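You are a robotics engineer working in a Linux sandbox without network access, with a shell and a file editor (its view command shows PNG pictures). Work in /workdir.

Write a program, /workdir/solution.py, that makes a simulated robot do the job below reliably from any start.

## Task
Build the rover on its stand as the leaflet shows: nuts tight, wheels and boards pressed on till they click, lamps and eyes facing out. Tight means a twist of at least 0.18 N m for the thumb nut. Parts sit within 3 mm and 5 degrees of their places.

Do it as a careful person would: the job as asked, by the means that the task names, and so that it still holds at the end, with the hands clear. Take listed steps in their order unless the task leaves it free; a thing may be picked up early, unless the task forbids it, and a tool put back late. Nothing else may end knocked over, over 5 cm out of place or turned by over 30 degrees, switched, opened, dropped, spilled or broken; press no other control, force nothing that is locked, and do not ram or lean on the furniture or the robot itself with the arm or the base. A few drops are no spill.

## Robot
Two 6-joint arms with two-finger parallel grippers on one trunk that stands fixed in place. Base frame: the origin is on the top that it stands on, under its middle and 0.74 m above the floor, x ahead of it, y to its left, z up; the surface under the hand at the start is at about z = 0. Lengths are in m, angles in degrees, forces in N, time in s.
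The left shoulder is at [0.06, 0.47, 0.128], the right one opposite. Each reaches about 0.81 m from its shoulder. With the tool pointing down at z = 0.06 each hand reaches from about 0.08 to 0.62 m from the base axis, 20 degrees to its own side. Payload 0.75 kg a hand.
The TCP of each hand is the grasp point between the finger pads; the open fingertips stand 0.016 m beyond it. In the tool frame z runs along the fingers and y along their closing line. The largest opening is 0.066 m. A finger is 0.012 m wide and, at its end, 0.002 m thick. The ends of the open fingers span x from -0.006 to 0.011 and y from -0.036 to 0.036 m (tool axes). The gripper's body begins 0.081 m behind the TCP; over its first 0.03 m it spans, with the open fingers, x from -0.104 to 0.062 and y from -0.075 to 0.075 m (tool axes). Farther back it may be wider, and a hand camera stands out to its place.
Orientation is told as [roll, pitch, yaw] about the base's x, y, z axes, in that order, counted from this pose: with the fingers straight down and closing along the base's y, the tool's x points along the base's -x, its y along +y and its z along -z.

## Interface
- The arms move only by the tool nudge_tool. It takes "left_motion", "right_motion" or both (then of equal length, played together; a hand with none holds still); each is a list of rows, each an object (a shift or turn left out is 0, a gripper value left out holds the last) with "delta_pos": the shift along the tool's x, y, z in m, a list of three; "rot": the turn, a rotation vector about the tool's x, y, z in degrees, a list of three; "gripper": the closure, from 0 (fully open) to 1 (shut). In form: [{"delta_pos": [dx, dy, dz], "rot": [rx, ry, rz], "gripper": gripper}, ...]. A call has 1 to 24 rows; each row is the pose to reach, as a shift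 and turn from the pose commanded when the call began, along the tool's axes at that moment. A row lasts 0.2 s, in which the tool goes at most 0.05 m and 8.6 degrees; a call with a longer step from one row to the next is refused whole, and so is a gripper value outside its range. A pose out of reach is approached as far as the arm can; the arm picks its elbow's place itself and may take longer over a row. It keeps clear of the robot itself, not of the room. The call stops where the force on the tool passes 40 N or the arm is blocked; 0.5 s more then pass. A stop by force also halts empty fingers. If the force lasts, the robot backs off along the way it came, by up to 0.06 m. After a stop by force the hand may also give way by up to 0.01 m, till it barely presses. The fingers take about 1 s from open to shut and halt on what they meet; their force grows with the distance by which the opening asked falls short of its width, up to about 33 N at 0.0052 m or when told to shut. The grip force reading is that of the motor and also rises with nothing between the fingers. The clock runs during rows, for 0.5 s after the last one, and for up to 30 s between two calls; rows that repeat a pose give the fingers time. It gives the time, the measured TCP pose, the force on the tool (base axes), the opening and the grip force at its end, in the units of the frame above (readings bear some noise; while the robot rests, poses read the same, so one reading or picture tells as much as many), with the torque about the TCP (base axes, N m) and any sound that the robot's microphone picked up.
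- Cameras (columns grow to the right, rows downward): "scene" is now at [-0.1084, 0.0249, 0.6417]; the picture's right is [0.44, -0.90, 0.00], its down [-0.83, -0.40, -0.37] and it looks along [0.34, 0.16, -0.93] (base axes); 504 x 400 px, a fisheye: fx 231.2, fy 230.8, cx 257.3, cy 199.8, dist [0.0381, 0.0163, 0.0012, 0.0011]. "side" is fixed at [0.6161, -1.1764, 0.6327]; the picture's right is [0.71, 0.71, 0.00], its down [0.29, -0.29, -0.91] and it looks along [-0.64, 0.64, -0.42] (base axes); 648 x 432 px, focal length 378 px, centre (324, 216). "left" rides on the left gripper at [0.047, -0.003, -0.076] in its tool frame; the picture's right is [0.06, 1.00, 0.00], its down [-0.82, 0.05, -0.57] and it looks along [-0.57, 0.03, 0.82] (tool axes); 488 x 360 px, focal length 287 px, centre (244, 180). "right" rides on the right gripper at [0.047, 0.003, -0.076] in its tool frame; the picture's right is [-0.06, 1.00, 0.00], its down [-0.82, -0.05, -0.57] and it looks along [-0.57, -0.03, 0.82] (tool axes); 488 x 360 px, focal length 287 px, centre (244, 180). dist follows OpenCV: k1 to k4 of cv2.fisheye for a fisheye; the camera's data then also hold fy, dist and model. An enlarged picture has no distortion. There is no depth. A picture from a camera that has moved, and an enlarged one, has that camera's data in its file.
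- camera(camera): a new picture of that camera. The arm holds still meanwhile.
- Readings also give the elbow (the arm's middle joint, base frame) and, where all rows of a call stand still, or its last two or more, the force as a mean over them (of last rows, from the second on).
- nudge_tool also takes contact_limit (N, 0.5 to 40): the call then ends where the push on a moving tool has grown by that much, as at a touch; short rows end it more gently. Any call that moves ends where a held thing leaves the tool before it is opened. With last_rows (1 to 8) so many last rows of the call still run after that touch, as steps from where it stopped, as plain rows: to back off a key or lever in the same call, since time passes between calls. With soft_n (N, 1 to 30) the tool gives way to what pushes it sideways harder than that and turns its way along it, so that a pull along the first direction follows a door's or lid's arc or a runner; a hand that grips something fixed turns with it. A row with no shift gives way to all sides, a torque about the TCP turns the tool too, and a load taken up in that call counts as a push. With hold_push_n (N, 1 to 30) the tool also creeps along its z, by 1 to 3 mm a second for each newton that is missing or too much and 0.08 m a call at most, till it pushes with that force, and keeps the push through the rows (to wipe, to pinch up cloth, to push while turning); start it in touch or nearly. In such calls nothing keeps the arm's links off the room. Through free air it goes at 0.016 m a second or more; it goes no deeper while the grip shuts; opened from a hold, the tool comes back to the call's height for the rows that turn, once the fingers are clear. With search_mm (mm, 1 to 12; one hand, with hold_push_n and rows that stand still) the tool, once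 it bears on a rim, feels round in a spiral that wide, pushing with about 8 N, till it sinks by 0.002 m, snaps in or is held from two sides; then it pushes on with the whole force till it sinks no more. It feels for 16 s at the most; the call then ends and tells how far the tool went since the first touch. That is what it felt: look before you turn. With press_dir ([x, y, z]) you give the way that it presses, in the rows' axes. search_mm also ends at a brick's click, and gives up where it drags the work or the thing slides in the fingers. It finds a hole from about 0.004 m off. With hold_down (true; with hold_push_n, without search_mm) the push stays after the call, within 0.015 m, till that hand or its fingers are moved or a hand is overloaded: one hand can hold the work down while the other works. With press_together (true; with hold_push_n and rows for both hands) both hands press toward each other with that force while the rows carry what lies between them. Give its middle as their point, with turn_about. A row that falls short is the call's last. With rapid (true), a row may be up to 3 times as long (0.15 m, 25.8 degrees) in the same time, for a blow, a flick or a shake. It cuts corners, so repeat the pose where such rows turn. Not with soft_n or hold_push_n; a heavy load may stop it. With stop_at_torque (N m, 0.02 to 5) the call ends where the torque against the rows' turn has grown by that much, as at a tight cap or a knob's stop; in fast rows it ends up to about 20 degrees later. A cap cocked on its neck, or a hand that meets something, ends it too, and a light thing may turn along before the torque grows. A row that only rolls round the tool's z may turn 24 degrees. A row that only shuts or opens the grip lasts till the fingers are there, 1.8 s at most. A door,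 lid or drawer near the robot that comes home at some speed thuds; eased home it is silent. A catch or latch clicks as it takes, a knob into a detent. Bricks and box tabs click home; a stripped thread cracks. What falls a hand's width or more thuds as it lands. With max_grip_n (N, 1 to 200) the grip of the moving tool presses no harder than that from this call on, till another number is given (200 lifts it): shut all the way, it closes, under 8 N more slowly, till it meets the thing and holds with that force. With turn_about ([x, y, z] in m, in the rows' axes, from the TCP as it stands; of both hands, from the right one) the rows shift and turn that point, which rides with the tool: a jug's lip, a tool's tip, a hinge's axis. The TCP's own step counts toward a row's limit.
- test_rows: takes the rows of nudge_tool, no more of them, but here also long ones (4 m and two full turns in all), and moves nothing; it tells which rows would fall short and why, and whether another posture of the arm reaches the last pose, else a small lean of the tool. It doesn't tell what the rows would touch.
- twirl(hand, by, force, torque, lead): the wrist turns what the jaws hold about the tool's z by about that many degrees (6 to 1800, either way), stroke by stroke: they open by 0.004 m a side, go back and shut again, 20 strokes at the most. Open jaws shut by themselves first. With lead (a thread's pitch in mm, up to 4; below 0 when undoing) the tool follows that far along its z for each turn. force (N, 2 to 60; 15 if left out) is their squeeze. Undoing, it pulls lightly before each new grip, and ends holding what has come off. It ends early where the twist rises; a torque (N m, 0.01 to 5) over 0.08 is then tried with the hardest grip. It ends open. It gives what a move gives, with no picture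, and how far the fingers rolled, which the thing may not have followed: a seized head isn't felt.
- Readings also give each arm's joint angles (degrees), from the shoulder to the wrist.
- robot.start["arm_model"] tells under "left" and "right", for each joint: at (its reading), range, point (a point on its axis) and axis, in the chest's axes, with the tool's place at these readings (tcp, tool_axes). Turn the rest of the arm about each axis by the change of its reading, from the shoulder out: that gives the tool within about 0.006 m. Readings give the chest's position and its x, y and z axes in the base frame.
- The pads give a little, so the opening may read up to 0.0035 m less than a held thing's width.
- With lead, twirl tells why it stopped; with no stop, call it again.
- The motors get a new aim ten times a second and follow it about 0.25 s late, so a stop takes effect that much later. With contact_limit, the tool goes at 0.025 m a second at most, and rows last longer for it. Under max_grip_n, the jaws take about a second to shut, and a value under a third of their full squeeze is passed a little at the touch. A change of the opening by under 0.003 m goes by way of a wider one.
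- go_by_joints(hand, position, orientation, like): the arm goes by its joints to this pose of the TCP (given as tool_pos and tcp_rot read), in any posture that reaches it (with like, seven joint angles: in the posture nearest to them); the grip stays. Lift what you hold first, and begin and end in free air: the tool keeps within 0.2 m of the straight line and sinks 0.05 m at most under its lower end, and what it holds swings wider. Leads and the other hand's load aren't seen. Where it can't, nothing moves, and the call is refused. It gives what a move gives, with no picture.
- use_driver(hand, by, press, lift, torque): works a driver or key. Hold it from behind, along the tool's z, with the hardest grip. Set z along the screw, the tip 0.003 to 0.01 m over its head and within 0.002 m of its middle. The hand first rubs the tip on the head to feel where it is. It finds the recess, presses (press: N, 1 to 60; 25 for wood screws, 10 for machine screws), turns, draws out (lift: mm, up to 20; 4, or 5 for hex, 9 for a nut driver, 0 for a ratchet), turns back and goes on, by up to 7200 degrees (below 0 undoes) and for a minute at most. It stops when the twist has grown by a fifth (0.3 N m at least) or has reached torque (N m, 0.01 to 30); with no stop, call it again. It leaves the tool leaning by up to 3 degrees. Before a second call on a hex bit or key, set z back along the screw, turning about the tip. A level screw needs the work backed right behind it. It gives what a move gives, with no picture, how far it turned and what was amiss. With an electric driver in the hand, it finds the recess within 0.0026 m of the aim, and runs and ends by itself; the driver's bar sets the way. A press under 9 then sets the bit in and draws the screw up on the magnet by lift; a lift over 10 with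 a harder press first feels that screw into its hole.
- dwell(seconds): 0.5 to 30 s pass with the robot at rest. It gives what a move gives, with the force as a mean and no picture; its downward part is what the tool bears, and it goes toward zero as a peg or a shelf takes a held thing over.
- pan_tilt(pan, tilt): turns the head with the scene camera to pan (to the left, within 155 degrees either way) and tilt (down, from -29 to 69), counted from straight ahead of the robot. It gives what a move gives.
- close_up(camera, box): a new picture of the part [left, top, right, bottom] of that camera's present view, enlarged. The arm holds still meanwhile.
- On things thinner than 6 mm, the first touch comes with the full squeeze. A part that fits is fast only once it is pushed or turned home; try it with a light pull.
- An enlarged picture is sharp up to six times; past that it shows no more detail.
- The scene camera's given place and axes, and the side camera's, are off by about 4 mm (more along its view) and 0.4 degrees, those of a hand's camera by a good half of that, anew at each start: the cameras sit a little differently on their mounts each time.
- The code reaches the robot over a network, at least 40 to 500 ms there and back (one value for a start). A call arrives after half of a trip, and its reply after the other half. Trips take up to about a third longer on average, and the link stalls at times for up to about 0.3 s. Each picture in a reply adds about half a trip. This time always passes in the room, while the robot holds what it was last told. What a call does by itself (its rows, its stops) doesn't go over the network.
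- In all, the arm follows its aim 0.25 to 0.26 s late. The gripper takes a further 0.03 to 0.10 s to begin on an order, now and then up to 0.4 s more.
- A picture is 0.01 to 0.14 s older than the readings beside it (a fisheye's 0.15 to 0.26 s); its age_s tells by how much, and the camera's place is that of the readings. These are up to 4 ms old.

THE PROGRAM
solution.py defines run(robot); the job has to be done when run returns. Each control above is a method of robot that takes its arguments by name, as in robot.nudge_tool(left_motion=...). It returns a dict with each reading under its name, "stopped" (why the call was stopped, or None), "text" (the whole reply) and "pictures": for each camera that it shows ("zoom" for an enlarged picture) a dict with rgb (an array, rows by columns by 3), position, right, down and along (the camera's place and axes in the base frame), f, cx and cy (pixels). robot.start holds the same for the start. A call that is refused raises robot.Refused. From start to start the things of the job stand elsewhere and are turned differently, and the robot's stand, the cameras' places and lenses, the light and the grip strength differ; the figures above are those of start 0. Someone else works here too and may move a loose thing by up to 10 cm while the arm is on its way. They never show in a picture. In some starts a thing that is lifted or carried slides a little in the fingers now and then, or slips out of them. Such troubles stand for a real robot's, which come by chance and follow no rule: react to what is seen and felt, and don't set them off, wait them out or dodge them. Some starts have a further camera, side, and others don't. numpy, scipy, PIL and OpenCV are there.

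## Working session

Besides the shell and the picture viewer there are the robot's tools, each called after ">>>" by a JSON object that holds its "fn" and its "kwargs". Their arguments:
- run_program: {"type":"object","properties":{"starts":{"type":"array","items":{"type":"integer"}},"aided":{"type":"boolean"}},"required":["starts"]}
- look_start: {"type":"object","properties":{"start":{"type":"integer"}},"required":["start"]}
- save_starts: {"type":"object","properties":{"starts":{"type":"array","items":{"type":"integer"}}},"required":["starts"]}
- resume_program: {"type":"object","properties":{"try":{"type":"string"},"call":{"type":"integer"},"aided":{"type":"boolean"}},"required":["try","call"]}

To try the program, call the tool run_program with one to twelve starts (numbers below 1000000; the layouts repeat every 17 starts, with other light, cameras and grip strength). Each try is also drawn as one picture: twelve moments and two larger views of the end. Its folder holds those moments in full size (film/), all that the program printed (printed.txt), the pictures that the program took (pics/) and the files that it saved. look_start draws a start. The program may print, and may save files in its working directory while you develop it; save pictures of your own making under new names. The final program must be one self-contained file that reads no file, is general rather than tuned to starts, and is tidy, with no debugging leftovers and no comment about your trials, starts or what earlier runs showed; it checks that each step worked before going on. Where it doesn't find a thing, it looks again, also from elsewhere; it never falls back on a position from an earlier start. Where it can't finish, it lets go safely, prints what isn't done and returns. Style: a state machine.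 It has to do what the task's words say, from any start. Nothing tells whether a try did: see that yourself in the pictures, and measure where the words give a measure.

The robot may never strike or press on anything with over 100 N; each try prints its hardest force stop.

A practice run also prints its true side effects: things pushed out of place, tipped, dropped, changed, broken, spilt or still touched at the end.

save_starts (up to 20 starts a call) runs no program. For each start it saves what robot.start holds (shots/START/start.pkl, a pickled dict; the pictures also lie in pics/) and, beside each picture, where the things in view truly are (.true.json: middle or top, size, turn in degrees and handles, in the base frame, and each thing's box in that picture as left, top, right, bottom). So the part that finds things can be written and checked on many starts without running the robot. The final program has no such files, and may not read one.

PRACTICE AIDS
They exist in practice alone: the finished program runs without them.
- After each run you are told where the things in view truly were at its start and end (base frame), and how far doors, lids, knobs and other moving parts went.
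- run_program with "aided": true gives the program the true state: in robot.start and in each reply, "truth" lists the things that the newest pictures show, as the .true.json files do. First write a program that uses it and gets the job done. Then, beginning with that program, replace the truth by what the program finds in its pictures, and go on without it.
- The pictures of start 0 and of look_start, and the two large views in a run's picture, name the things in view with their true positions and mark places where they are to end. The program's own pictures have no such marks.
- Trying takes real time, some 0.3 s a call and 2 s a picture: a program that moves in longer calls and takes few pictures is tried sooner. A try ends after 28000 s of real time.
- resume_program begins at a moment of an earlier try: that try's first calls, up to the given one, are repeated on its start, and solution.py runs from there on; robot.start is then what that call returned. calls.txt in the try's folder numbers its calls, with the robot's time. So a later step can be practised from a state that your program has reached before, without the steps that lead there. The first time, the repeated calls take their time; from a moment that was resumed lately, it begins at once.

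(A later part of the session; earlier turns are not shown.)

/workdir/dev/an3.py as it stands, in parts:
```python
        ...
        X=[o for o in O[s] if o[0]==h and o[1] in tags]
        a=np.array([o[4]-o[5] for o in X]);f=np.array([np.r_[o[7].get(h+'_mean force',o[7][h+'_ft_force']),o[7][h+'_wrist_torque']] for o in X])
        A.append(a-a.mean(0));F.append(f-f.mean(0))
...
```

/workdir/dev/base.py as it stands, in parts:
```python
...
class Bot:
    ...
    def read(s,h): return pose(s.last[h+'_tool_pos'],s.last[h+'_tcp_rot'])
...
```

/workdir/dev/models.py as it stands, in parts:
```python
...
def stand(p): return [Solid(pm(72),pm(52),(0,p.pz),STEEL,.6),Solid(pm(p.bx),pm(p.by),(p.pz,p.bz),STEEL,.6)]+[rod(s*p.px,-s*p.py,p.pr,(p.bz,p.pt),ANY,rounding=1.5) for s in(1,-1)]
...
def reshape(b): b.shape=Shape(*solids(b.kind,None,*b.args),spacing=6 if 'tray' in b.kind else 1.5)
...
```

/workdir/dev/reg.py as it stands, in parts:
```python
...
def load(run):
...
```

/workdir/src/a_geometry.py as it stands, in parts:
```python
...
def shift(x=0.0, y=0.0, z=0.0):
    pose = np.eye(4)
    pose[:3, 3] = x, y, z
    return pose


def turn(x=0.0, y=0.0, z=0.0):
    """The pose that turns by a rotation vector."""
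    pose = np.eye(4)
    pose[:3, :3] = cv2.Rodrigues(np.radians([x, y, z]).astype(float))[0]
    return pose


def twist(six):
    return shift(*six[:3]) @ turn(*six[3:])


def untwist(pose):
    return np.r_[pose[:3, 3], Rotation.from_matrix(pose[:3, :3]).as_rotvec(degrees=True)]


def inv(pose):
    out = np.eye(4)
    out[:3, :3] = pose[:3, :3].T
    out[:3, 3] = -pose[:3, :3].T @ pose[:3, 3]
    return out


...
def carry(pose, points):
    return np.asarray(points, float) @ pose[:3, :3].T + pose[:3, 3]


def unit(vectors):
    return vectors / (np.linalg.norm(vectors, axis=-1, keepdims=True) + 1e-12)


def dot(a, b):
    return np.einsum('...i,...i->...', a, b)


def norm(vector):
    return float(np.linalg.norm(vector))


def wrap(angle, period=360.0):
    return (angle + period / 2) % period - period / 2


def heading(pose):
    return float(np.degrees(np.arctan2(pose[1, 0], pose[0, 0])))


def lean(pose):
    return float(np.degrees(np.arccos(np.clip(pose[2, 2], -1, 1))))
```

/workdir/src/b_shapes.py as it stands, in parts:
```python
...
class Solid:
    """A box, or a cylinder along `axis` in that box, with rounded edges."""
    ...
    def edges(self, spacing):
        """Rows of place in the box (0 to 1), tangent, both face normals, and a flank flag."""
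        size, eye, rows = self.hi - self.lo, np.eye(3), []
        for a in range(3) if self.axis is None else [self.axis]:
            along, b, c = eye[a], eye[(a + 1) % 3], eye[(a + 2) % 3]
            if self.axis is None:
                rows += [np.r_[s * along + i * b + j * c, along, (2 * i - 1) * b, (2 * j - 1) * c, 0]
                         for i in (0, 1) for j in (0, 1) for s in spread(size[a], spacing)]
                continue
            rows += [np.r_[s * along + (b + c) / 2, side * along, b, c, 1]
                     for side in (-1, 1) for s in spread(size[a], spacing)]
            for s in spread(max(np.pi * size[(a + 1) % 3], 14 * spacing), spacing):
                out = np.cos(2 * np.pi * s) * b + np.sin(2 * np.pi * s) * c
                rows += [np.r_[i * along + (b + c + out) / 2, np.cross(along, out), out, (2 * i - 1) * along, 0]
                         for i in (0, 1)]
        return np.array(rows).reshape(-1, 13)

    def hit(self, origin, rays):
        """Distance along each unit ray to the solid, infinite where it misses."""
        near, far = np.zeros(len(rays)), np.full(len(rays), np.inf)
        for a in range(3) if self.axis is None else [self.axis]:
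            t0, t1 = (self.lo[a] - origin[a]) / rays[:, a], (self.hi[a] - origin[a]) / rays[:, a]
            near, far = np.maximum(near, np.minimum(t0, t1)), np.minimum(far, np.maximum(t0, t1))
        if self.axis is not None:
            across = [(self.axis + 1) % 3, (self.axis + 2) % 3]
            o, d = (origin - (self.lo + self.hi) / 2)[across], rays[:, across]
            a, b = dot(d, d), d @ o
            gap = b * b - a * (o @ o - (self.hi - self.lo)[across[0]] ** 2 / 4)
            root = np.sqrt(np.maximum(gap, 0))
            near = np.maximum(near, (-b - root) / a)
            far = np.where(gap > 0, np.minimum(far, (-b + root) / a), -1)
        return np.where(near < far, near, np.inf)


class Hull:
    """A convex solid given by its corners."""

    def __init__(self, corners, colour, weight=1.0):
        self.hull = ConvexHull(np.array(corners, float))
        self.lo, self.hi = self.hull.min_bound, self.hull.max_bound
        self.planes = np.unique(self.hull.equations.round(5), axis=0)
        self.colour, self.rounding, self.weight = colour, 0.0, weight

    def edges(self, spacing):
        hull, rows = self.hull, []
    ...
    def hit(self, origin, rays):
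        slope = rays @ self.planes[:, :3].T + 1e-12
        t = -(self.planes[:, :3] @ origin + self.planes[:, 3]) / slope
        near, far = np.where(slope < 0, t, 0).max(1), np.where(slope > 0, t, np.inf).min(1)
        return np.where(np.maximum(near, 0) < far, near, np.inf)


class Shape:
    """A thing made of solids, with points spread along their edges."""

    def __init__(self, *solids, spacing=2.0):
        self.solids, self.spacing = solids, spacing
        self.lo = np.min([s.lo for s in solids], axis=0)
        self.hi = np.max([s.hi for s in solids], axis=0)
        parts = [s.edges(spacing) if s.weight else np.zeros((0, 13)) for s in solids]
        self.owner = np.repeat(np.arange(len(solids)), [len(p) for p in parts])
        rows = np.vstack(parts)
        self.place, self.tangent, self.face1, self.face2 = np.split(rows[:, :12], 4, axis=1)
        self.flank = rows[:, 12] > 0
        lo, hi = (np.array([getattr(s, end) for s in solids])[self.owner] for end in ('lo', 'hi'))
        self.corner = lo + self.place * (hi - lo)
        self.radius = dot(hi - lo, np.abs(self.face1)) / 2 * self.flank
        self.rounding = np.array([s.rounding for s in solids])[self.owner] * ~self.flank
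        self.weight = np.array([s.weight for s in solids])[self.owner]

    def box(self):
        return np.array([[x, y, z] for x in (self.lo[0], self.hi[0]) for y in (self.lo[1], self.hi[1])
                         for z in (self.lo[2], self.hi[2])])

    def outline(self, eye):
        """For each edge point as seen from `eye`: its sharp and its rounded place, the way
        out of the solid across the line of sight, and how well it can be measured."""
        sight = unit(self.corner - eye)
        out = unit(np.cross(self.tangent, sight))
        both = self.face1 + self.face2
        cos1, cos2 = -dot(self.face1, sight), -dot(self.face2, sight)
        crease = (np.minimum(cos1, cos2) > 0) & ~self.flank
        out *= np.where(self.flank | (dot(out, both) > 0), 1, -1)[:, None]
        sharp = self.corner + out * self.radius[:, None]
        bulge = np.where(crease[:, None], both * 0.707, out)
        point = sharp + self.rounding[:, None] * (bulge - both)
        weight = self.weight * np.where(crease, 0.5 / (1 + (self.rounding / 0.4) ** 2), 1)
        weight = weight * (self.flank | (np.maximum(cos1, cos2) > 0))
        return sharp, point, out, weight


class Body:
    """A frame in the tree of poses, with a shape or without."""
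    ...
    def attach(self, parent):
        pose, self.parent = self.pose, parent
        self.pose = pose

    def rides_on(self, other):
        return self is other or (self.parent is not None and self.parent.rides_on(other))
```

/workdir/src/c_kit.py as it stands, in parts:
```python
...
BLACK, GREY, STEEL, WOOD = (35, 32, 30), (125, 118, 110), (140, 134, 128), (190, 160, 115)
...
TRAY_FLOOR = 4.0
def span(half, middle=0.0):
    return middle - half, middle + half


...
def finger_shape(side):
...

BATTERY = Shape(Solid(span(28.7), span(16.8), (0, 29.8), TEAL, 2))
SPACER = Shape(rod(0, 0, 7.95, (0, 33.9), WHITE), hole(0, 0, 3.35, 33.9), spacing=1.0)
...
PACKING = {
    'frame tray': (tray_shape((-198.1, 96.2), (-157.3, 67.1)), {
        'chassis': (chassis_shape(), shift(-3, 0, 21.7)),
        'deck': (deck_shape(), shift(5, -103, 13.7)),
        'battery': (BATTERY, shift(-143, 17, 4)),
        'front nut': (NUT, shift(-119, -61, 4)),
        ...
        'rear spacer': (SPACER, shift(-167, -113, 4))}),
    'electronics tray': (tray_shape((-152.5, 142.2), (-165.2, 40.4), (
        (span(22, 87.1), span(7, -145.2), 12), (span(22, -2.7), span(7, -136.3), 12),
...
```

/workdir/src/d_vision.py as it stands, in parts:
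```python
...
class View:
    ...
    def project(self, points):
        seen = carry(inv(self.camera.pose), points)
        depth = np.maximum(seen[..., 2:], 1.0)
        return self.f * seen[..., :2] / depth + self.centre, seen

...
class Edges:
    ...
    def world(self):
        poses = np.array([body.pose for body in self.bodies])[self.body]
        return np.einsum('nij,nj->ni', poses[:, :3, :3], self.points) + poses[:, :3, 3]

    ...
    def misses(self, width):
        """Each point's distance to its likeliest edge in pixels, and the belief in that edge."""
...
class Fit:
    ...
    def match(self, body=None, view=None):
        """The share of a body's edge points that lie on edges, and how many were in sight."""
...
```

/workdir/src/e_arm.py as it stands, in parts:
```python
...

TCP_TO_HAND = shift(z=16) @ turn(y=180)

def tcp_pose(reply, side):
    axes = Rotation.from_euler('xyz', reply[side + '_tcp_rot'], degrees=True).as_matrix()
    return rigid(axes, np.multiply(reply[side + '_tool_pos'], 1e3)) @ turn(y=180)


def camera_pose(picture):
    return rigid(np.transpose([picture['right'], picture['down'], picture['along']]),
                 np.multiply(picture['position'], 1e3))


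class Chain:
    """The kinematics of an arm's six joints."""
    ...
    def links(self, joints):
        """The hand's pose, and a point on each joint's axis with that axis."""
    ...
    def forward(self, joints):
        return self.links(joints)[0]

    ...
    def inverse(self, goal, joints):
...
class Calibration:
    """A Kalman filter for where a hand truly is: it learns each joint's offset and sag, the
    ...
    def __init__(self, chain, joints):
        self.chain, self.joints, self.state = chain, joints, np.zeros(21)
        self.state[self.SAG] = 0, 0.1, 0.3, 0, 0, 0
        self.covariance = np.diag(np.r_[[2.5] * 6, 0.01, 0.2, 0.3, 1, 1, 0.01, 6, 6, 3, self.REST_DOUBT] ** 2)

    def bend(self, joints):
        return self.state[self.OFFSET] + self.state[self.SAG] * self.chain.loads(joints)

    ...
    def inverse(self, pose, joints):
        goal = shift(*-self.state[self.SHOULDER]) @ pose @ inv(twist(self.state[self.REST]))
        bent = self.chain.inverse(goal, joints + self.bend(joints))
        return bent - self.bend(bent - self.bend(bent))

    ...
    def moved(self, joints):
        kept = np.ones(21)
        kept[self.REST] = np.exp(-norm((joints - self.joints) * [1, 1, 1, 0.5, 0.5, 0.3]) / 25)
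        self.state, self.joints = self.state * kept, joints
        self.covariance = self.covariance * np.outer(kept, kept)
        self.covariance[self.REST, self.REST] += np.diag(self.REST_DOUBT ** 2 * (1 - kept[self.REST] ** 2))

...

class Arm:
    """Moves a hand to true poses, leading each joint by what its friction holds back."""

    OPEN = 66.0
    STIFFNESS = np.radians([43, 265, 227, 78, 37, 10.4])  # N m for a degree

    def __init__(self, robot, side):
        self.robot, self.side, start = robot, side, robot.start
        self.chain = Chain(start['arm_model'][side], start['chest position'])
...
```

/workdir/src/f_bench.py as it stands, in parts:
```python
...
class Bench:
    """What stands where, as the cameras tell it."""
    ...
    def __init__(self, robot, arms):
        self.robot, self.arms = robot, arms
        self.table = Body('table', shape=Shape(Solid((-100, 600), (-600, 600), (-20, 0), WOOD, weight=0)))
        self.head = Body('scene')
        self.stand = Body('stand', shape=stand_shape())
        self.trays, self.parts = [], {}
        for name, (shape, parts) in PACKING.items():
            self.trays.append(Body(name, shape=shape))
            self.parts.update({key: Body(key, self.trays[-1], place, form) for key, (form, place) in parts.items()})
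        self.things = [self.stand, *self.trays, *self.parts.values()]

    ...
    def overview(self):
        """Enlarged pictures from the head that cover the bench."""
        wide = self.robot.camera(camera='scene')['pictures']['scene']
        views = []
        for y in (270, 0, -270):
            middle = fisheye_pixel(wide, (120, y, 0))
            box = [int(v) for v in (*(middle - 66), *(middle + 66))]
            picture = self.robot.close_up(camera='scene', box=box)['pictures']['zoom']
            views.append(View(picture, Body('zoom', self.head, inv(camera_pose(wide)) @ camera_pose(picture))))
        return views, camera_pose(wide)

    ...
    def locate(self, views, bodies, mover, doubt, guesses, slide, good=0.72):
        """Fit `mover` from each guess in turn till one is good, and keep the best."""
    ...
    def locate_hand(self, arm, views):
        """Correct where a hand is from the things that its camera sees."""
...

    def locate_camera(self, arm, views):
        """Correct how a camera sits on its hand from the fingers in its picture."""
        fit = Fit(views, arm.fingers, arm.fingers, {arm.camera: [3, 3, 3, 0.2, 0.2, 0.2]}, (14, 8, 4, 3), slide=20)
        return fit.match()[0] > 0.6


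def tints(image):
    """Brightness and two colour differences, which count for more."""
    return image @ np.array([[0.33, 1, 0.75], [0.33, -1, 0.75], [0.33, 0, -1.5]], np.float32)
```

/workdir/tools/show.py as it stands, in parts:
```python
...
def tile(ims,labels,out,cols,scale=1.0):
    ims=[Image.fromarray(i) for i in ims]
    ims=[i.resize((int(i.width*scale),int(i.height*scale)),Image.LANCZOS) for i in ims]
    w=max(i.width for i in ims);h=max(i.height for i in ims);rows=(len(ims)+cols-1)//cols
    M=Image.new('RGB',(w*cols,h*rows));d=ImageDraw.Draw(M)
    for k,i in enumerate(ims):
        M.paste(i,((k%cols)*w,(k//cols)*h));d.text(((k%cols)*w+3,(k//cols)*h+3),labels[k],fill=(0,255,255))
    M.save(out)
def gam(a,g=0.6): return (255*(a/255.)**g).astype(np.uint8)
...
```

View /workdir/tmp/a.png

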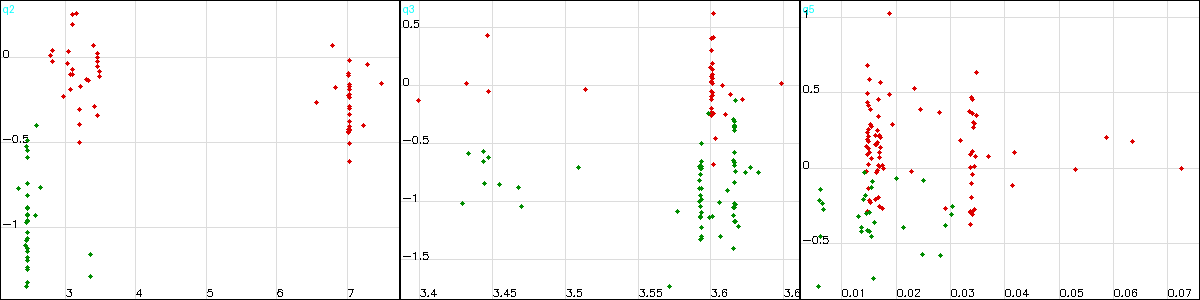

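```bash
cd /workdir; python3 - <<'E'
s=open('src/e_arm.py').read()
s=s.replace("TCP_TO_HAND = shift(z=16) @ turn(y=180)","TCP_TO_HAND = shift(2.9, 0, 16) @ turn(y=180)")
s=s.replace("        self.state[self.SAG] = 0, 0.1, 0.3, 0, 0, 0\n","        self.state[self.SAG] = 0, 0.03, 0.2, 0, 0, 0\n").replace("0.01, 0.2, 0.3, 1, 1, 0.01","0.01, 0.1, 0.3, 1, 1, 0.01")
s=s[:s.index('class Arm:')]+'''class Stopped(Exception):
    """A move ended early."""


class Arm:
    """Moves a hand to true poses, leading each joint by what weight and friction hold back."""

    OPEN = 66.0
    STIFFNESS = np.radians([100, 400, 350, 78, 37, 10])  # N m for a degree
    LEAST_ELBOW_BEND = 27.0
    WALL_Y = 548.0  # the left elbow must stay short of the wall

    def __init__(self, robot, side):
        self.robot, self.side, start = robot, side, robot.start
        self.chain = Chain(start['arm_model'][side], start['chest position'])
        self.joints = np.array(start[side + '_joint angles'])[Chain.JOINTS]
        self.calibration = Calibration(self.chain, self.joints)
        self.hand = Body(side + ' hand', shape=GRIPPER_BODY)
        mount = inv(tcp_pose(start, side) @ TCP_TO_HAND) @ camera_pose(start['pictures'][side])
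        self.camera = Body(side, self.hand, mount)
        self.fingers = [Body('finger', self.hand, shape=finger_shape(s)) for s in (1, -1)]
        self.aim, self.trim, self.heard = self.joints, np.zeros(6), ''
        self.note(start)

    def note(self, reply):
        """Take in the readings of a reply."""
        self.reply = reply
        rounded = np.array(reply[self.side + '_joint angles'])[Chain.JOINTS]
        pose, jacobian = self.chain.jacobian(rounded)
        weights = 1 / np.array([0.12, 0.12, 0.12, 0.04, 0.04, 0.04])
        miss, jacobian = untwist(inv(pose) @ tcp_pose(reply, self.side) @ TCP_TO_HAND) * weights, jacobian.T * weights
        self.joints = rounded + np.linalg.solve(jacobian @ jacobian.T + np.eye(6) / 0.04 ** 2, jacobian @ miss)
        self.calibration.moved(self.joints)
        self.hand.pose = self.calibration.pose(self.joints)
        self.set_opening(reply[self.side + '_gripper_width'] * 1e3)

    def set_opening(self, opening):
        self.opening = opening
        for finger, s in zip(self.fingers, (1, -1)):
            finger.local = shift(y=s * opening / 2)

    def reset_aim(self):
        """Give the motors a known aim at the present pose."""
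        self.aim = self.joints + self.drag(self.joints)[0]
        tcp = self.chain.forward(self.aim) @ inv(TCP_TO_HAND) @ turn(y=180)
        self.note(self.robot.go_by_joints(
            hand=self.side, position=(tcp[:3, 3] / 1e3).tolist(),
            orientation=Rotation.from_matrix(tcp[:3, :3]).as_euler('xyz', degrees=True).tolist(),
            like=list(self.reply[self.side + '_joint angles'])))

    # Postures

    def posture(self, pose):
        """The joint readings, elbow up, that put the hand at a pose."""
        out = pose[:3, 3] - self.chain.points[0]
        seed = np.array([np.degrees(np.arctan2(out[1], out[0])) * self.chain.axes[0, 2], 0, 100, 0, 80, 0])
        seed[5] = heading(inv(self.chain.forward(seed)) @ pose) * dot(self.chain.axes[5], self.chain.hand[:3, 2])
        joints = self.calibration.inverse(pose, seed)
        return np.r_[joints[:5], wrap(joints[5])]

    def strain(self, joints, pose):
        """1 where the arm is stretched too far for a pose, -1 where its elbow nears the wall."""
        if joints[2] < self.LEAST_ELBOW_BEND or norm((self.calibration.pose(joints) - pose)[:3, 3]) > 1:
            return 1
        return -int(self.chain.links(joints + self.calibration.bend(joints))[1][2, 1] > self.WALL_Y)

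    def reaches(self, pose, spare=4.0):
        joints, limits = self.posture(pose), self.chain.limits
        return not self.strain(joints, pose) and bool(np.all((joints > limits[:, 0] + spare) & (joints < limits[:, 1] - spare)))

    def clears_body(self, pose):
        """Whether the robot would let the hand go to a pose, with a little to spare."""
        aim = self.chain.forward(self.posture(pose))
        inward = unit((self.chain.points[0] - aim[:3, 3]) * [1, 1, 0])
        rows = self.rows([shift(*4 * inward) @ shift(z=z) @ aim for z in (60, -2)])
        text = self.robot.test_rows(**{self.side + '_motion': rows})['text']
        return 'fall short' not in text or ('another posture' in text and "robot's body" not in text)

    def leaned(self, pose):
        """The pose, leaned about the fingertips as far as it takes to ease the arm."""
        across = np.cross([0, 0, 1], unit((self.chain.points[0] - pose[:3, 3]) * [1, 1, 0]))
        for _ in range(20):
            strain = self.strain(self.posture(pose), pose)
            if not strain:
                break
            pose = shift(*pose[:3, 3]) @ turn(*across * 3 * strain) @ shift(*-pose[:3, 3]) @ pose
        return pose

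    def line(self, joints, goal):
        """Postures along the straight line from a posture to a pose."""
        first = self.calibration.pose(joints)
        way, postures = untwist(inv(first) @ goal), [joints]
        for share in np.linspace(0, 1, 2 + int(np.abs(way).max() / 6))[1:]:
            postures.append(self.calibration.inverse(first @ twist(way * share), postures[-1]))
        return postures

    def swing(self, joints, goal):
        """Postures along a level arc from a posture to a pose."""
        heights = np.linspace(self.calibration.pose(joints)[2, 3], goal[2, 3], 7)
        postures = []
        for between, height in zip(np.linspace(joints, self.posture(goal), 7), heights):
            pose = self.calibration.pose(between)
            postures.append(self.calibration.inverse(self.leaned(shift(z=height - pose[2, 3]) @ pose), between))
        return postures

    def paced(self, postures, step):
        """One posture for each row: at most `step` mm apart, and closer at both ends."""
        poses = [self.chain.forward(joints) for joints in postures]
        ways = np.array([untwist(inv(a) @ b) for a, b in zip(poses, poses[1:])])
        gone = np.r_[0, np.cumsum(np.maximum(np.linalg.norm(ways[:, :3], axis=1),
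                                             np.linalg.norm(ways[:, 3:], axis=1) * max(1, step / 7.2)))]
        for count in range(1, 400):
            ramp = np.minimum(np.arange(count), 8)
            steps = np.minimum(step, np.minimum(4 * 2.5 ** ramp, 1.5 * 2.5 ** ramp[::-1]))
            if steps.sum() >= gone[-1]:
                break
        marks = np.cumsum(steps) / steps.sum() * gone[-1]
        return list(np.transpose([np.interp(marks, gone, column) for column in np.transpose(postures)]))

    # Aims

    def drag(self, joints):
        """The middle and the half width of the range in which each motor's aim leaves its joint at rest."""
        loads = self.chain.loads(joints)
        return (self.trim - 0.11 * loads - [0, 0.24, 0, 0, 0, 0],
                0.07 * np.abs(loads) + [0.1, 0.28, 0.1, 0.12, 0.15, 0.1])

    def give(self, joints, force):
        """By how much each motor's aim must lead for the hand to push with a force."""
        pose, jacobian = self.chain.jacobian(joints)
        return np.degrees(jacobian[:3].T @ (force @ pose[:3, :3])) / 1e3 / self.STIFFNESS

    def rows(self, poses):
        back = TCP_TO_HAND @ inv(self.chain.forward(self.aim))
        steps = [untwist(back @ pose @ inv(TCP_TO_HAND)) for pose in poses]
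        return [{'delta_pos': (step[:3] / 1e3).tolist(), 'rot': step[3:].tolist()} for step in steps]

    def send(self, aims, opening=None, **options):
        """Give the motors these aims, one for each row."""
        queue, before = [], self.aim
        for aim in aims:
            way = untwist(inv(self.chain.forward(before)) @ self.chain.forward(aim))
            queue += list(np.linspace(before, aim, 2 + int(max(norm(way[:3]) / 44, norm(way[3:]) / 8.2)))[1:])
            before = aim
        for first in range(0, len(queue), 24):
            batch = queue[first:first + 24]
            rows = self.rows([self.chain.forward(aim) for aim in batch])
            if opening is not None:
                rows[0]['gripper'] = float(np.clip(1 - opening / self.OPEN, 0, 1))
            self.note(self.robot.nudge_tool(**{self.side + '_motion': rows}, **options))
            self.aim, self.heard = batch[-1], self.heard + self.reply['text']
            if self.reply['stopped'] or 'commanded pose' in self.reply['text']:
                self.aim = self.joints
                raise Stopped(self.reply['stopped'] or 'out of reach')

    def follow(self, postures, opening=None):
        """Go through postures, one for each row."""
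        aims, before = [], self.joints
        lead = self.aim - self.joints - self.drag(self.joints)[0]
        for joints in postures:
            middle, friction = self.drag(joints)
            lead, before = np.clip(np.clip(lead, -friction, friction) + 8 * (joints - before), -friction, friction), joints
            aims.append(joints + middle + lead)
        self.send(aims, opening)

    # Moves

    def move(self, goal, step=20.0, opening=None, free=True):
        """Go straight to a pose. What a move through free air misses trims the next."""
        postures = self.paced(self.line(self.joints, goal), step)
        self.follow(postures, opening)
        if free:
            self.trim = np.clip(0.9 * self.trim + 0.35 * (postures[-1] - self.joints), -0.5, 0.5)

    def travel(self, goal, height, opening=None):
        """Rise to a height, swing over, and come down to a pose."""
        here = self.hand.pose
        postures = self.line(self.joints, self.leaned(shift(z=max(0, height - here[2, 3])) @ here))
        postures += self.swing(postures[-1], self.leaned(shift(z=max(0, height - goal[2, 3])) @ goal))
        postures += self.line(postures[-1], self.leaned(goal))
        self.trim = self.trim / 2
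        self.follow(self.paced(postures, 36), opening)

    def push(self, force, rows=5, joints=None):
        """Build up a push, given in the base's axes, where the hand stands."""
        joints = self.joints if joints is None else joints
        middle, friction = self.drag(joints)
        extra = self.give(joints, np.asarray(force, float))
        self.send(np.linspace(self.aim, joints + middle + extra + np.clip(4 * extra, -friction, friction), rows + 1)[1:])

    def relax(self):
        self.push([0, 0, 0], 2)

    def grip(self, opening, **options):
        self.send([self.aim] * 2, opening, **options)
'''
open('src/e_arm.py','w').write(s)

s=open('src/c_kit.py').read()
s=s.replace("BATTERY = Shape(","GRIPPER_BODY = Shape(Solid((-59, 62), span(80), (93, 130), BLACK), Solid((62, 107), span(35), (93, 130), BLACK), spacing=12.0)\nBATTERY = Shape(")
s=s.replace("(-165.2, 40.4)","(-183, 40.4)")
open('src/c_kit.py','w').write(s)

s=open('src/b_shapes.py').read()
s=s.replace('''        return np.where(near < far, near, np.inf)


class Hull''','''        return np.where(near < far, near, np.inf)

    def distance(self, points):
        """About how far outside each point lies."""
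        beyond = np.maximum(self.lo - points, points - self.hi)
        if self.axis is not None:
            across = [(self.axis + 1) % 3, (self.axis + 2) % 3]
            radial = np.linalg.norm((points - (self.lo + self.hi) / 2)[:, across], axis=1)
            beyond[:, across] = (radial - (self.hi - self.lo)[across[0]] / 2)[:, None]
        return beyond.max(1)


class Hull''')
s=s.replace('''        return np.where(np.maximum(near, 0) < far, near, np.inf)
''','''        return np.where(np.maximum(near, 0) < far, near, np.inf)

    def distance(self, points):
        return (points @ self.planes[:, :3].T + self.planes[:, 3]).max(1)
''')
s=s.replace("parts = [s.edges(spacing) if s.weight else np.zeros((0, 13)) for s in solids]","parts = [s.edges(spacing if s.weight else 4 * spacing) for s in solids]")
s=s.replace("        return np.array(rows)\n","        return np.array(rows).reshape(-1, 13)\n")
s=s.replace('''    def outline(self, eye):''','''    def distance(self, points, most):
        """How far the nearest of the points lies outside, up to `most`."""
        points = points[np.all((points > self.lo - most) & (points < self.hi + most), axis=1)]
        return min(solid.distance(points).min(initial=most) for solid in self.solids) if len(points) else most

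    def gap(self, other, pose, most=5.0):
        """The room between this shape and another that has `pose` in this one's frame."""
        corners = carry(pose, other.box())
        if np.any(corners.min(0) > self.hi + most) or np.any(corners.max(0) < self.lo - most):
            return most
        return min(self.distance(carry(pose, other.corner), most), other.distance(carry(inv(pose), self.corner), most))

    def outline(self, eye):''')
open('src/b_shapes.py','w').write(s)

s=open('src/f_bench.py').read()
s=s.replace("(-20, 0), WOOD, weight=0)))","(-200, 0), WOOD, weight=0), spacing=50))")
a=s.index('    def locate_camera');b=s.index('def tints')
s=s[:a]+'''    def locate_camera(self, arm, views):
        """Correct how a camera sits on its hand from the open fingers in its pictures."""
        arm.set_opening(Arm.OPEN + 0.15)
        Fit(views[:1], arm.fingers, arm.fingers, {arm.camera: [3, 3, 3, 0.01, 0.01, 0.2]}, (14, 8, 4), slide=20)
        return Fit(views, arm.fingers, arm.fingers, {arm.camera: [3, 3, 3, 0.05, 0.05, 0.2]}, (6, 4, 3)).match()[0] > 0.6

    def locate_part(self, part, views, doubt, slide=10):
        """Correct where a part is. Gives the share of its edges that were met."""
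        return self.locate(views, [part], part, np.array(doubt, float), [np.eye(4)], slide).match()[0]

    def room(self, arm, pose, opening, but=None):
        """The room that a hand would have at a pose, leaving one part out."""
        pieces = [(arm.hand.shape, pose)]
        pieces += [(finger.shape, pose @ shift(y=s * opening / 2)) for finger, s in zip(arm.fingers, (1, -1))]
        return min(thing.shape.gap(shape, inv(thing.pose) @ place)
                   for thing in [self.table, *self.things] if thing is not but for shape, place in pieces)

    def travel_height(self, arm, goal):
        """How high the fingertips must go to pass over all things on the way to a pose."""
        way = np.linspace(arm.hand.pose[:2, 3], goal[:2, 3], 12)
        top, hang = 0.0, 0.0
        for thing in self.things:
            corners = carry(thing.pose, thing.shape.box())
            if thing.rides_on(arm.hand):
                there = carry(goal @ inv(arm.hand.pose), corners)
                hang = max(0, arm.hand.pose[2, 3] - corners[:, 2].min(), goal[2, 3] - there[:, 2].min())
                hang += 0.1 * norm(thing.shape.hi - thing.shape.lo)
            elif np.linalg.norm(way[:, None] - corners[:, :2], axis=-1).min() < 110:
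                top = max(top, corners[:, 2].max())
        return top + hang + 20


'''+s[b:]
open('src/f_bench.py','w').write(s)
E
cat > src/g_leaflet.py <<'E'


# ---------------------------------------------------------------- the leaflet

@dataclass
class Grip:
    """A way to hold a part: the pads meet it at `point`, `width` apart, with the hand turned
    by `yaw` and the fingertips `depth` beyond the point."""

    point: tuple
    yaw: float
    width: float
    depth: float

    def pose(self, spin=0.0, tilt=0.0):
        return shift(*self.point) @ turn(z=self.yaw + spin) @ turn(y=tilt) @ shift(z=-self.depth)


@dataclass
class Step:
    """`part` goes to `seat` on `base`, along `way` in its own axes; it first meets its
    lead-in `entry` before it is home, and is then left, pressed or screwed."""

    part: str
    base: str
    seat: np.ndarray
    entry: float
    grips: tuple
    finish: str = 'leave'
    spins: tuple = (0,)  # turns about its z that leave the part as it is
    way: tuple = (0, 0, -1)


ROUND = tuple(range(0, 360, 45))
MOTOR_GRIPS = (Grip((-1, 0, 16), 0, 18.3, 4.5),)
WHEEL_GRIPS = (Grip((0, 0, 0), 90, 59.6, 6),)
SPACER_GRIPS = (Grip((0, 0, 20), 0, 15.9, 7),)
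NUT_GRIPS = (Grip((-2.9, 0, 10.5), 0, 26, 2.8),)
SMALL_BOARD_GRIPS = (Grip((0, 0, 6), 0, 21.7, 3.5), Grip((0, 0, 6), 90, 15.7, 3.5))
BAR_GRIPS = (Grip((-1.5, 0, 11), 0, 51.6, 4), Grip((0, 0, 12), 90, 6.3, 4))

LEAFLET = (
    Step('chassis', 'stand', shift(z=30), 8.6, (Grip((-8, 0, 12), 0, 40, 6),)),
    Step('right motor', 'chassis', shift(9, -30, 3), 15.2, MOTOR_GRIPS),
    Step('left motor', 'chassis', shift(9, 30, 3), 15.2, MOTOR_GRIPS),
    Step('right wheel', 'right motor', shift(-21, -27, 11.2), 7.3, WHEEL_GRIPS, 'press', way=(0, 1, 0)),
    Step('left wheel', 'left motor', shift(-21, 27, 11.2) @ turn(z=180), 7.3, WHEEL_GRIPS, 'press', way=(0, 1, 0)),
    Step('rear spacer', 'chassis', shift(54, 0, 3), 48, SPACER_GRIPS, spins=ROUND),
    Step('front spacer', 'chassis', shift(-54, 0, 3), 48, SPACER_GRIPS, spins=ROUND),
    Step('battery', 'chassis', shift(z=3), 15.2, (Grip((0, 0, 20), 90, 57.4, 5), Grip((0, 0, 26), 0, 33.6, 2.5)),
         spins=(0, 180)),
    Step('deck', 'chassis', shift(z=37), 14, (Grip((-5, 0, 4), 0, 59.8, 5),)),
    Step('rear nut', 'chassis', shift(54, 0, 40), 11, NUT_GRIPS, 'screw', ROUND),
    Step('front nut', 'chassis', shift(-54, 0, 40), 11, NUT_GRIPS, 'screw', ROUND),
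    Step('computer', 'deck', shift(z=3), 5.8, (Grip((0, 0, 8), 0, 29.6, 2.5), Grip((0, 0, 6), 90, 59.6, 3.5)), 'press'),
    Step('green board', 'computer', shift(z=11), 4.3, (Grip((0, 0, 5), 0, 29.6, 3), Grip((0, 0, 6), 90, 60, 3)), 'press'),
    Step('purple board', 'green board', shift(18, 0, 9.8), 4.9, SMALL_BOARD_GRIPS, 'press'),
    Step('blue board', 'green board', shift(-18, 0, 9.8), 4.9, SMALL_BOARD_GRIPS, 'press'),
    Step('left light bar', 'deck', shift(0, 24.3, 3) @ turn(z=-90), 4.6, BAR_GRIPS),
    Step('right light bar', 'deck', shift(0, -24.3, 3) @ turn(z=90), 4.6, BAR_GRIPS),
    Step('range finder', 'deck', shift(-76, 0, 3), 6.7, (Grip((0, 0, 14), 0, 43.8, 5), Grip((0, 0, 24), 90, 8, 2.5))),
)
E
cat > src/h_job.py <<'E'


# ---------------------------------------------------------------- the job

class Trouble(Exception):
    """A step did not work out."""


@dataclass
class Plan:
    """How one part is moved: by which arm and grip, and to which pose on which base."""

    arm: Arm
    grip: Grip
    hold: np.ndarray  # the hand in the part's frame
    base: Body
    seat: np.ndarray
    final: bool  # False where the part is only set down to be taken anew


class Job:
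    """The state machine. Each state does one thing, checks it, and names the next state."""

    def __init__(self, robot):
        self.robot = robot
        self.arms = [Arm(robot, 'left'), Arm(robot, 'right')]
        self.bench = Bench(robot, self.arms)
        self.todo = list(LEAFLET)
        self.plan = None
        self.state = 'survey'

    def run(self):
        while self.state:
            self.state = getattr(self, self.state)()

    @property
    def step(self):
        return self.todo[0]

    @property
    def part(self):
        return self.bench.parts[self.step.part]

    @property
    def arm(self):
        return self.plan.arm

    # States

    def survey(self):
        self.robot.pan_tilt(pan=0, tilt=68)
        for arm in self.arms:
            arm.reset_aim()
        self.bench.survey()
        return 'calibrate'

    def calibrate(self):
        for arm, tray in zip(self.arms, self.bench.trays):
            arm.travel(self.home(arm), 150, Arm.OPEN)
            views = self.bench.views(arm, arm.hand.pose[:3, 3], 2.0)
            if not self.bench.locate_camera(arm, views):
                raise Trouble('the fingers are not seen')
            arm.move(shift(130, np.sign(tray.pose[1, 3]) * 235, 140))
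            self.look(arm)
        return 'choose'

    def choose(self):
        if not self.todo:
            return 'finish'
        step, last = self.step, self.plan
        base = self.bench.parts.get(step.base, self.bench.stand)
        arm = min(self.arms, key=lambda arm: norm(arm.chain.points[0, :2] - self.part.pose[:2, 3]))
        self.plan = self.find_plan(arm, base, [step.seat @ turn(z=spin) for spin in step.spins], True)
        if not self.plan:
            tray = self.bench.trays[self.arms.index(arm)]
            self.plan = self.find_plan(arm, tray, [shift(20, -50, TRAY_FLOOR)], False)
        if not self.plan:
            raise Trouble('no grip reaches it')
        if last and last.arm is not self.arm:
            self.go(last.arm, self.home(last.arm))
        return 'approach'

    def approach(self):
        arm, part = self.arm, self.part
        self.go(arm, shift(z=42) @ part.pose @ self.plan.hold, Arm.OPEN)
        views = self.look(arm, part)
        if self.bench.locate_part(part, views, [2, 2, 0.3, 0.2, 0.2, 3]) < 0.5:
            raise Trouble('it is not where it was')
        return 'take'

    def take(self):
        arm, part, grip = self.arm, self.part, self.plan.grip
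        goal = part.pose @ self.plan.hold
        top = min(carry(part.pose, part.shape.box())[:, 2].max(), goal[2, 3] + 20)
        above = shift(z=top + 5 - goal[2, 3]) @ goal
        arm.move(above, opening=min(Arm.OPEN, grip.width + 16))
        self.bench.locate_part(part, self.look(arm), [0.7, 0.7, 0.3, 0.2, 0.2, 1], 0)
        goal = part.pose @ self.plan.hold
        self.settle(arm, shift(z=top + 5 - goal[2, 3]) @ goal, 1.0, 4)
        arm.move(goal, 4)
        self.settle(arm, goal, 1.0, 0.8)
        part.attach(arm.hand)
        arm.grip(0)
        if abs(arm.opening - grip.width + 1.5) > 3:
            raise Trouble(f'the fingers closed to {arm.opening:.1f} mm')
        arm.move(shift(z=16) @ arm.hand.pose, 3)
        self.check_hold(self.look(arm, part), 1.5)
        return 'bring'

    def bring(self):
        arm = self.arm
        gate = self.hand_at(self.entry() + 4)
        self.go(arm, shift(z=30 if self.way()[2] > -0.5 else 22) @ gate)
        self.check_hold(self.look(arm, self.part))
        return 'insert'

    def insert(self):
        arm, entry = self.arm, self.entry()
        for attempt in range(5):
            arm.move(self.hand_at(entry + 4), 6)
            self.check_hold(self.look(arm, self.part))
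            self.settle(arm, self.hand_at(entry + 2), 0.5, 1.5, self.way())
            arm.move(self.hand_at(max(entry - 9, -3)), 1.5, free=False)
            self.check_hold(self.look(arm, self.part))
            if self.short() < max(entry - 3, 0.8) or (self.step.finish != 'leave' and self.short() < entry - 1):
                break
        else:
            raise Trouble('it does not go in')
        if self.plan.final and self.step.finish != 'leave':
            return self.step.finish
        for _ in range(3):
            if self.short() > 0.6:
                arm.move(self.hand_at(-2), 4, free=False)
                self.check_hold(self.look(arm, self.part))
        return 'release'

    def press(self):
        arm = self.arm
        arm.heard = ''
        for force in (5, 10, 15, 20, 26):
            arm.push(force * self.way())
            self.check_hold(self.look(arm, self.part))
            if 'click' in arm.heard:
                break
        return 'release'

    def screw(self):
        arm = self.arm
        for _ in range(4):
            arm.note(self.robot.twirl(hand=arm.side, by=1800, force=15, torque=0.24, lead=1.0))
            self.bench.locate_part(self.part, self.look(arm, self.part), [1, 1, 3, 1, 1, 0.1])
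            if 'tight' in arm.reply['text'] or 'twist' in arm.reply['text']:
                break
        arm.aim = arm.joints + arm.drag(arm.joints)[0]
        return 'release'

    def release(self):
        arm, part, plan = self.arm, self.part, self.plan
        arm.relax()
        part.attach(plan.base)
        part.local = plan.seat
        arm.grip(min(Arm.OPEN, plan.grip.width + 7))
        top = min(carry(part.pose, part.shape.box())[:, 2].max(), arm.hand.pose[2, 3] + 30)
        arm.move(shift(z=top + 8 - arm.hand.pose[2, 3]) @ arm.hand.pose, 4)
        if self.step.finish == 'screw':
            arm.reset_aim()
        return 'inspect'

    def inspect(self):
        arm, part = self.arm, self.part
        arm.move(arm.leaned(shift(z=15) @ arm.hand.pose), opening=Arm.OPEN)
        self.bench.locate_part(part, self.look(arm, part), [1, 1, 1, 2, 2, 2])
        if self.plan.final:
            self.todo.pop(0)
        return 'choose'

    def finish(self):
        self.go(self.arm, self.home(self.arm))

    # Helpers of the states

    @staticmethod
    def home(arm):
        return shift(270, np.sign(arm.chain.points[0, 1]) * 300, 170)

    def go(self, arm, goal, opening=None):
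        arm.travel(goal, self.bench.travel_height(arm, goal), opening)

    def look(self, arm, part=None):
        point = None if part is None else carry(part.pose, (part.shape.lo + part.shape.hi) / 2)
        size = 0 if part is None else norm(part.shape.hi - part.shape.lo)
        views = self.bench.views(arm, None if size > 120 else point, 2.6 if size < 45 else 1.9)
        if not self.bench.locate_hand(arm, views):
            raise Trouble('the hand does not see what it should')
        return views

    def check_hold(self, views, slack=1.0):
        """Measure how the part sits in the fingers."""
        axes = self.part.local[:3, :3] ** 2
        doubt = slack * np.r_[np.array([1, 0.7, 0.7]) @ axes, np.array([0.4, 2, 0.7]) @ axes]
        if self.bench.locate_part(self.part, views, doubt) < 0.3:
            raise Trouble('it is not seen in the fingers')

    def settle(self, arm, goal, across, along, way=(0, 0, 1), tries=6):
        """Move to a pose again and again till the hand is near enough, across and along a way."""
        for _ in range(tries):
            miss = goal[:3, 3] - arm.hand.pose[:3, 3]
            turned = norm(untwist(inv(goal) @ arm.hand.pose)[3:])
            if norm(np.cross(miss, way)) < across and abs(dot(miss, way)) < along and turned < 0.8:
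                break
            arm.move(goal, 2)

    def entry(self):
        return self.step.entry if self.plan.final else 0.0

    def seat(self):
        return self.plan.base.pose @ self.plan.seat

    def way(self):
        return self.seat()[:3, :3] @ self.step.way

    def short(self):
        """How far the part still has to go."""
        return dot(self.seat()[:3, 3] - self.part.pose[:3, 3], self.way())

    def hand_at(self, short):
        """Where the hand is when the part in it is this far from home."""
        return shift(*-short * self.way()) @ self.seat() @ inv(self.part.local)

    def find_plan(self, arm, base, seats, final):
        step, part, options = self.step, self.part, []
        for rank, grip in enumerate(step.grips):
            holds = ([turn(z=spin) @ grip.pose() for spin in step.spins] if step.finish == 'screw' else
                     [grip.pose(spin, tilt) for spin in sorted({0, 180, *step.spins}) for tilt in (0, 10, -10, 20, -20, 30, -30)])
            for hold in holds:
                for seat in seats:
                    ends = part.pose @ hold, base.pose @ seat @ hold
                    cost = 3 * rank + sum(lean(pose) / 10 + abs(heading(pose)) / 90 for pose in ends)
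                    options.append((cost, ends, Plan(arm, grip, hold, base, seat, final)))
        for _, (first, last), plan in sorted(options, key=lambda option: option[0]):
            before = shift(*(base.pose @ plan.seat)[:3, :3] @ step.way * -(step.entry + 4)) @ last
            if (all(arm.reaches(pose) for pose in (first, shift(z=22) @ first, last, before))
                    and self.bench.room(arm, first, min(Arm.OPEN, plan.grip.width + 16), part) > 0.7
                    and self.bench.room(arm, last, min(Arm.OPEN, plan.grip.width + 7), part) > 0.7
                    and arm.clears_body(first)):
                return plan
        return None


def run(robot):
    Job(robot).run()
E
sed -i '1s/^/from dataclasses import dataclass\n\n/' src/a_geometry.py
cat > dev/harness.py <<'E'
# development wrapper: logs states, moves and fits; saves overlays and checkpoints for resume_program
import lib,traceback
from lib import *
G=type('G',(),dict(n=0,clock=0.,robot=None,job=None,k=0,f=None,truth=None))
def say(*a):
    if G.f is None: G.f=open('log.txt','a')
    print(f'{G.n:4d} {G.clock:6.0f}',*[' '.join(str(x).split()) for x in a],file=G.f,flush=True)
SKIP=('left_','right_','clock','chest','head pan','left joints','right joints','truth')
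def wrapper(): return W
class Wrap:
    def __reduce__(s): return (wrapper,())
    def __getattr__(s,n):
        if n.startswith('__'): raise AttributeError(n)
        if n in('start','Refused'): return getattr(G.robot,n)
        def f(**k):
            G.n+=1
            try: r=getattr(G.robot,n)(**k)
            except G.robot.Refused as e: say('!! refused',n,e);raise
            G.clock=r.get('clock',G.clock)
            if r.get('truth'): G.truth=r['truth']
            if n not in('camera','close_up'):
                t=[l for l in r['text'].split('\n') if l and not l.startswith(SKIP) and l!='every row is in reach']
                if t: say('  >>',n,' | '.join(t)[:600])
            return r
        return f
W=Wrap()
def hook(cls,name,after):
    old=getattr(cls,name)
    def new(self,*a,**k):
        pre=after(self,None,a,k,True);r=old(self,*a,**k);after(self,(r,pre),a,k,False);return r
    setattr(cls,name,new)
def h_locate(B,r,a,k,before):
    views,bodies,mover=a[:3]
    if before: return mover.local
    fit,first=r;J=G.job;G.k+=1;extra=''
    if J.todo and J.plan and mover is J.part:
        e=untwist(inv(J.seat())@mover.pose);extra=f'| seat {e.round(1)}' if norm(e[:3])<100 else ''
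        if mover.parent is J.arm.hand: extra+=f' hold {untwist(mover.local@J.plan.hold).round(1)}'
    say(f'  fit#{G.k}',mover.name,untwist(inv(first)@mover.local).round(1),'m %.2f/%d'%fit.match(),extra)
    for i,v in enumerate(views):
        if not hasattr(v,'im'): v.im=gam(v.rgb);v.file=f'ov/{G.n-len(views)+1+i:04d}_{J.step.part.replace(" ","-") if J.todo else "end"}_{J.state}.jpg'
    for e in fit.edges:
        for p,b in zip(e.view.project(e.world())[0],e.misses(2.)[1]):
            cv2.circle(e.view.im,tuple((p*16).astype(int).tolist()),11,((0,255,0) if len(bodies)>1 else (0,220,255)) if b>.35 else (255,0,255),-1,cv2.LINE_AA,4)
    for v in views: cv2.imwrite(v.file,v.im[:,:,::-1] if v.camera.rides_on(B.head) else v.im[::-1,::-1,::-1],[1,92])
def h_move(A,r,a,k,before):
    if not before: say('  move',A.side[0],'to',a[0][:3,3].round(),'miss',untwist(inv(a[0])@A.hand.pose).round(1),'F',np.round(A.reply[A.side+'_ft_force']))
def h_push(A,r,a,k,before):
    if before: return A.hand.pose
    say('  push',np.round(a[0]),'went',untwist(inv(r[1])@A.hand.pose).round(1),'F',np.round(A.reply[A.side+'_ft_force']))
def h_grip(A,r,a,k,before):
    if before: return A.hand.pose
    say('  grip',a[0],'->',round(A.opening,1),A.reply[A.side+'_finger_force'],'went',untwist(inv(r[1])@A.hand.pose).round(1))
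hook(Bench,'locate',h_locate);hook(Arm,'move',h_move);hook(Arm,'travel',h_move);hook(Arm,'push',h_push);hook(Arm,'grip',h_grip)
def setstate(J,s):
    J.__dict__['state']=s
    if G.job is not J: return
    say('==',s,J.step.part if J.todo else '',f'yaw {heading(J.part.pose@J.plan.hold):.0f}>{heading(J.seat()@J.plan.hold):.0f} tilt {lean(J.plan.hold):.0f} w {J.plan.grip.width} final {J.plan.final}' if s=='approach' else '')
    pickle.dump(J,open(f'ck/{G.n:04d}.pkl','wb'))
    if G.stop and G.stop(J): raise SystemError('stop')
Job.state=property(lambda J:J.__dict__['state'],setstate)
_views=Bench.views
def views(B,arm,*a,**k):
    V=_views(B,arm,*a,**k)
    pickle.dump((arm.side,[(cv2.imencode('.png',v.rgb)[1],v.f,v.centre,v.camera.local) for v in V],{b.name:(b.parent and b.parent.name,b.local) for b in B.things},arm.hand.pose,arm.opening,arm.calibration.doubt(),G.job.state,G.job.todo and G.job.step.part,G.truth),open(f'raw/{G.n:04d}.pkl','wb'))
    return V
Bench.views=views
SH={}
for nm,(sh,ps) in PACKING.items(): SH[nm]=sh;SH.update({k:v[0] for k,v in ps.items()})
def getshape(k): return SH.get(k)
Shape.__reduce__=lambda s:(getshape,(next((k for k,v in SH.items() if v is s),None),))
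def go(robot,resume=None,prep=None,stop=None):
    G.robot=robot;G.stop=stop;t0=time.time()
    for d in('ov','ck','raw'): os.makedirs(d,exist_ok=True)
    if resume:
        J=pickle.load(open(resume,'rb'));G.n=int(resume[-8:-4]);F=Bench(W,J.arms);J.bench.stand.shape=F.stand.shape;J.bench.table.shape=F.table.shape
        J.todo=[s for t in J.todo for s in LEAFLET if s.part==t.part]
        for a in J.arms:
            a.hand.shape=GRIPPER_BODY
            for f,s in zip(a.fingers,(1,-1)): f.shape=finger_shape(s)
    else: J=Job(W)
    G.job=J
    if prep: prep(J)
    try: J.run()
    except Exception as e:
        say('!!',repr(e));G.f.write(traceback.format_exc());print('FAILED',J.state,J.todo and J.step.part,repr(e))
    print(f'real {time.time()-t0:.0f} left {len(J.todo)}')
E
cat > solution.py <<'E'
import sys; sys.path.insert(0,'/workdir/dev')
import harness
def run(robot): harness.go(robot)
E
cat > tools/ov.py <<'E'
# usage: ov.py RUN regex|a-b [cols] [scale] [step]  -> tmp/a.png
import sys,glob,re,os,numpy as np
from PIL import Image
from show import tile
F=[]
for run,pat in (x.split(':') for x in sys.argv[1].split('+')):
    fs=sorted(glob.glob(f'/workdir/runs/{run}/ov/*.jpg'));m=re.fullmatch(r'(\d+)-(\d+)',pat);num=lambda f:int(os.path.basename(f)[:4])
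    F+=[f for f in fs if (int(m[1])<=num(f)<=int(m[2]) if m else num(f) in map(int,pat.split(',')) if re.fullmatch(r'[\d,]+',pat) else re.search(pat,os.path.basename(f)))]
a=sys.argv[2:]+[None]*3;F=F[::int(a[2] or 1)][:24]
tile([np.array(Image.open(f)) for f in F],[f.split('/')[-3][9:]+' '+os.path.basename(f)[:-4] for f in F],'/workdir/tmp/a.png',int(a[0] or 4),float(a[1] or .8))
E
cd dev; cat > dry.py <<'E'
# plan every step offline on logged surveys
from lib import *
class Replay:
    def __init__(s,L): s.L=L;s.start=L[0][2];s.i=2
    def camera(s,**k): s.i+=1;return s.L[s.i-1][2]
    close_up=camera
    def test_rows(s,**k): return {'text':'every'}
for st in map(int,sys.argv[1:]):
    L=pickle.load(open(f'/workdir/runs/008_start{st}/log.pkl','rb'));J=Job(Replay(L));J.bench.survey();J.go=lambda *a:None;o=[];t=time.time()
    while J.todo:
        try:
            J.choose();p=J.plan;o.append(f'{J.step.part[:8]}:{heading(J.part.pose@p.hold):.0f}>{heading(J.seat()@p.hold):.0f}/{lean(p.hold):.0f}{"" if p.final else "R"}')
            J.part.parent=p.base;J.part.local=p.seat
            if not p.final and o[-2][-1]!='R': continue
        except Trouble: o.append(J.step.part+':NONE')
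        J.part.parent=J.bench.parts.get(J.step.base,J.bench.stand);J.part.local=J.step.seat;J.todo.pop(0)
    print(st,'%.0fs'%(time.time()-t),' '.join(o))
E
python3 dry.py 0 1 2 5 7
```

```text
0 0s chassis:-8>-35/0 right mo:-2>-35/0 left mot:-2>-35/0 right wh:88>55/0 left whe:88>55/0 rear spa:-8>10/0 front sp:-8>10/0 battery:-98>55/10 deck:-8>-35/0 rear nut:-8>10/0 front nu:-8>10/0 computer:-2>-35/0 green bo:-2>-35/0 purple b:-2>-35/0 blue boa:-2>-35/0 left lig:-2>-125/0 right li:-2>55/0 range fi:-2>-35/0
1 0s chassis:-9>3/0 right mo:9>3/0 left mot:9>3/0 right wh:-81>-87/0 left whe:-81>-87/0 rear spa:-9>3/0 front sp:-9>3/0 battery:-99>-87/10 deck:-9>3/0 rear nut:-9>3/0 front nu:-9>3/0 computer:9>3/0 green bo:9>3/0 purple b:9>3/0 blue boa:9>3/0 left lig:9>-87/0 right li:9>93/0 range fi:9>3/0
2 1s chassis:4>11/0 right mo:-3>11/0 left mot:-3>11/0 right wh:-93>-79/0 left whe:-93>-79/0 rear spa:4>11/0 front sp:4>11/0 battery:-86>-79/0 deck:4>11/0 rear nut:4>11/0 front nu:4>11/0 computer:-3>11/0 green bo:-3>11/0 purple b:-3>11/0 blue boa:-3>11/0 left lig:-3>-79/0 right li:-3>101/0 range fi:-3>11/0
5 0s chassis:-1>-11/0 right mo:1>-11/0 left mot:1>-11/0 right wh:91>79/0 left whe:91>79/0 rear spa:-1>-11/0 front sp:-1>-11/0 battery:-91>79/0 deck:-1>-11/0 rear nut:-1>-11/0 front nu:-1>-11/0 computer:1>-11/0 green bo:1>-11/0 purple b:1>-11/0 blue boa:1>-11/0 left lig:-179>79/0 right li:1>79/0 range fi:1>-11/0
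7 1s chassis:-2>-8/0 right mo:2>-8/0 left mot:2>-8/0 right wh:92>82/0 left whe:92>82/0 rear spa:-2>-8/0 front sp:-2>-8/0 battery:-92>82/0 deck:-2>-8/0 rear nut:-2>-8/0 front nu:-2>-8/0 computer:2>-8/0 green bo:2>-8/0 purple b:2>-8/0 blue boa:2>-8/0 left lig:-178>82/0 right li:2>82/0 range fi:2>-8/0
```

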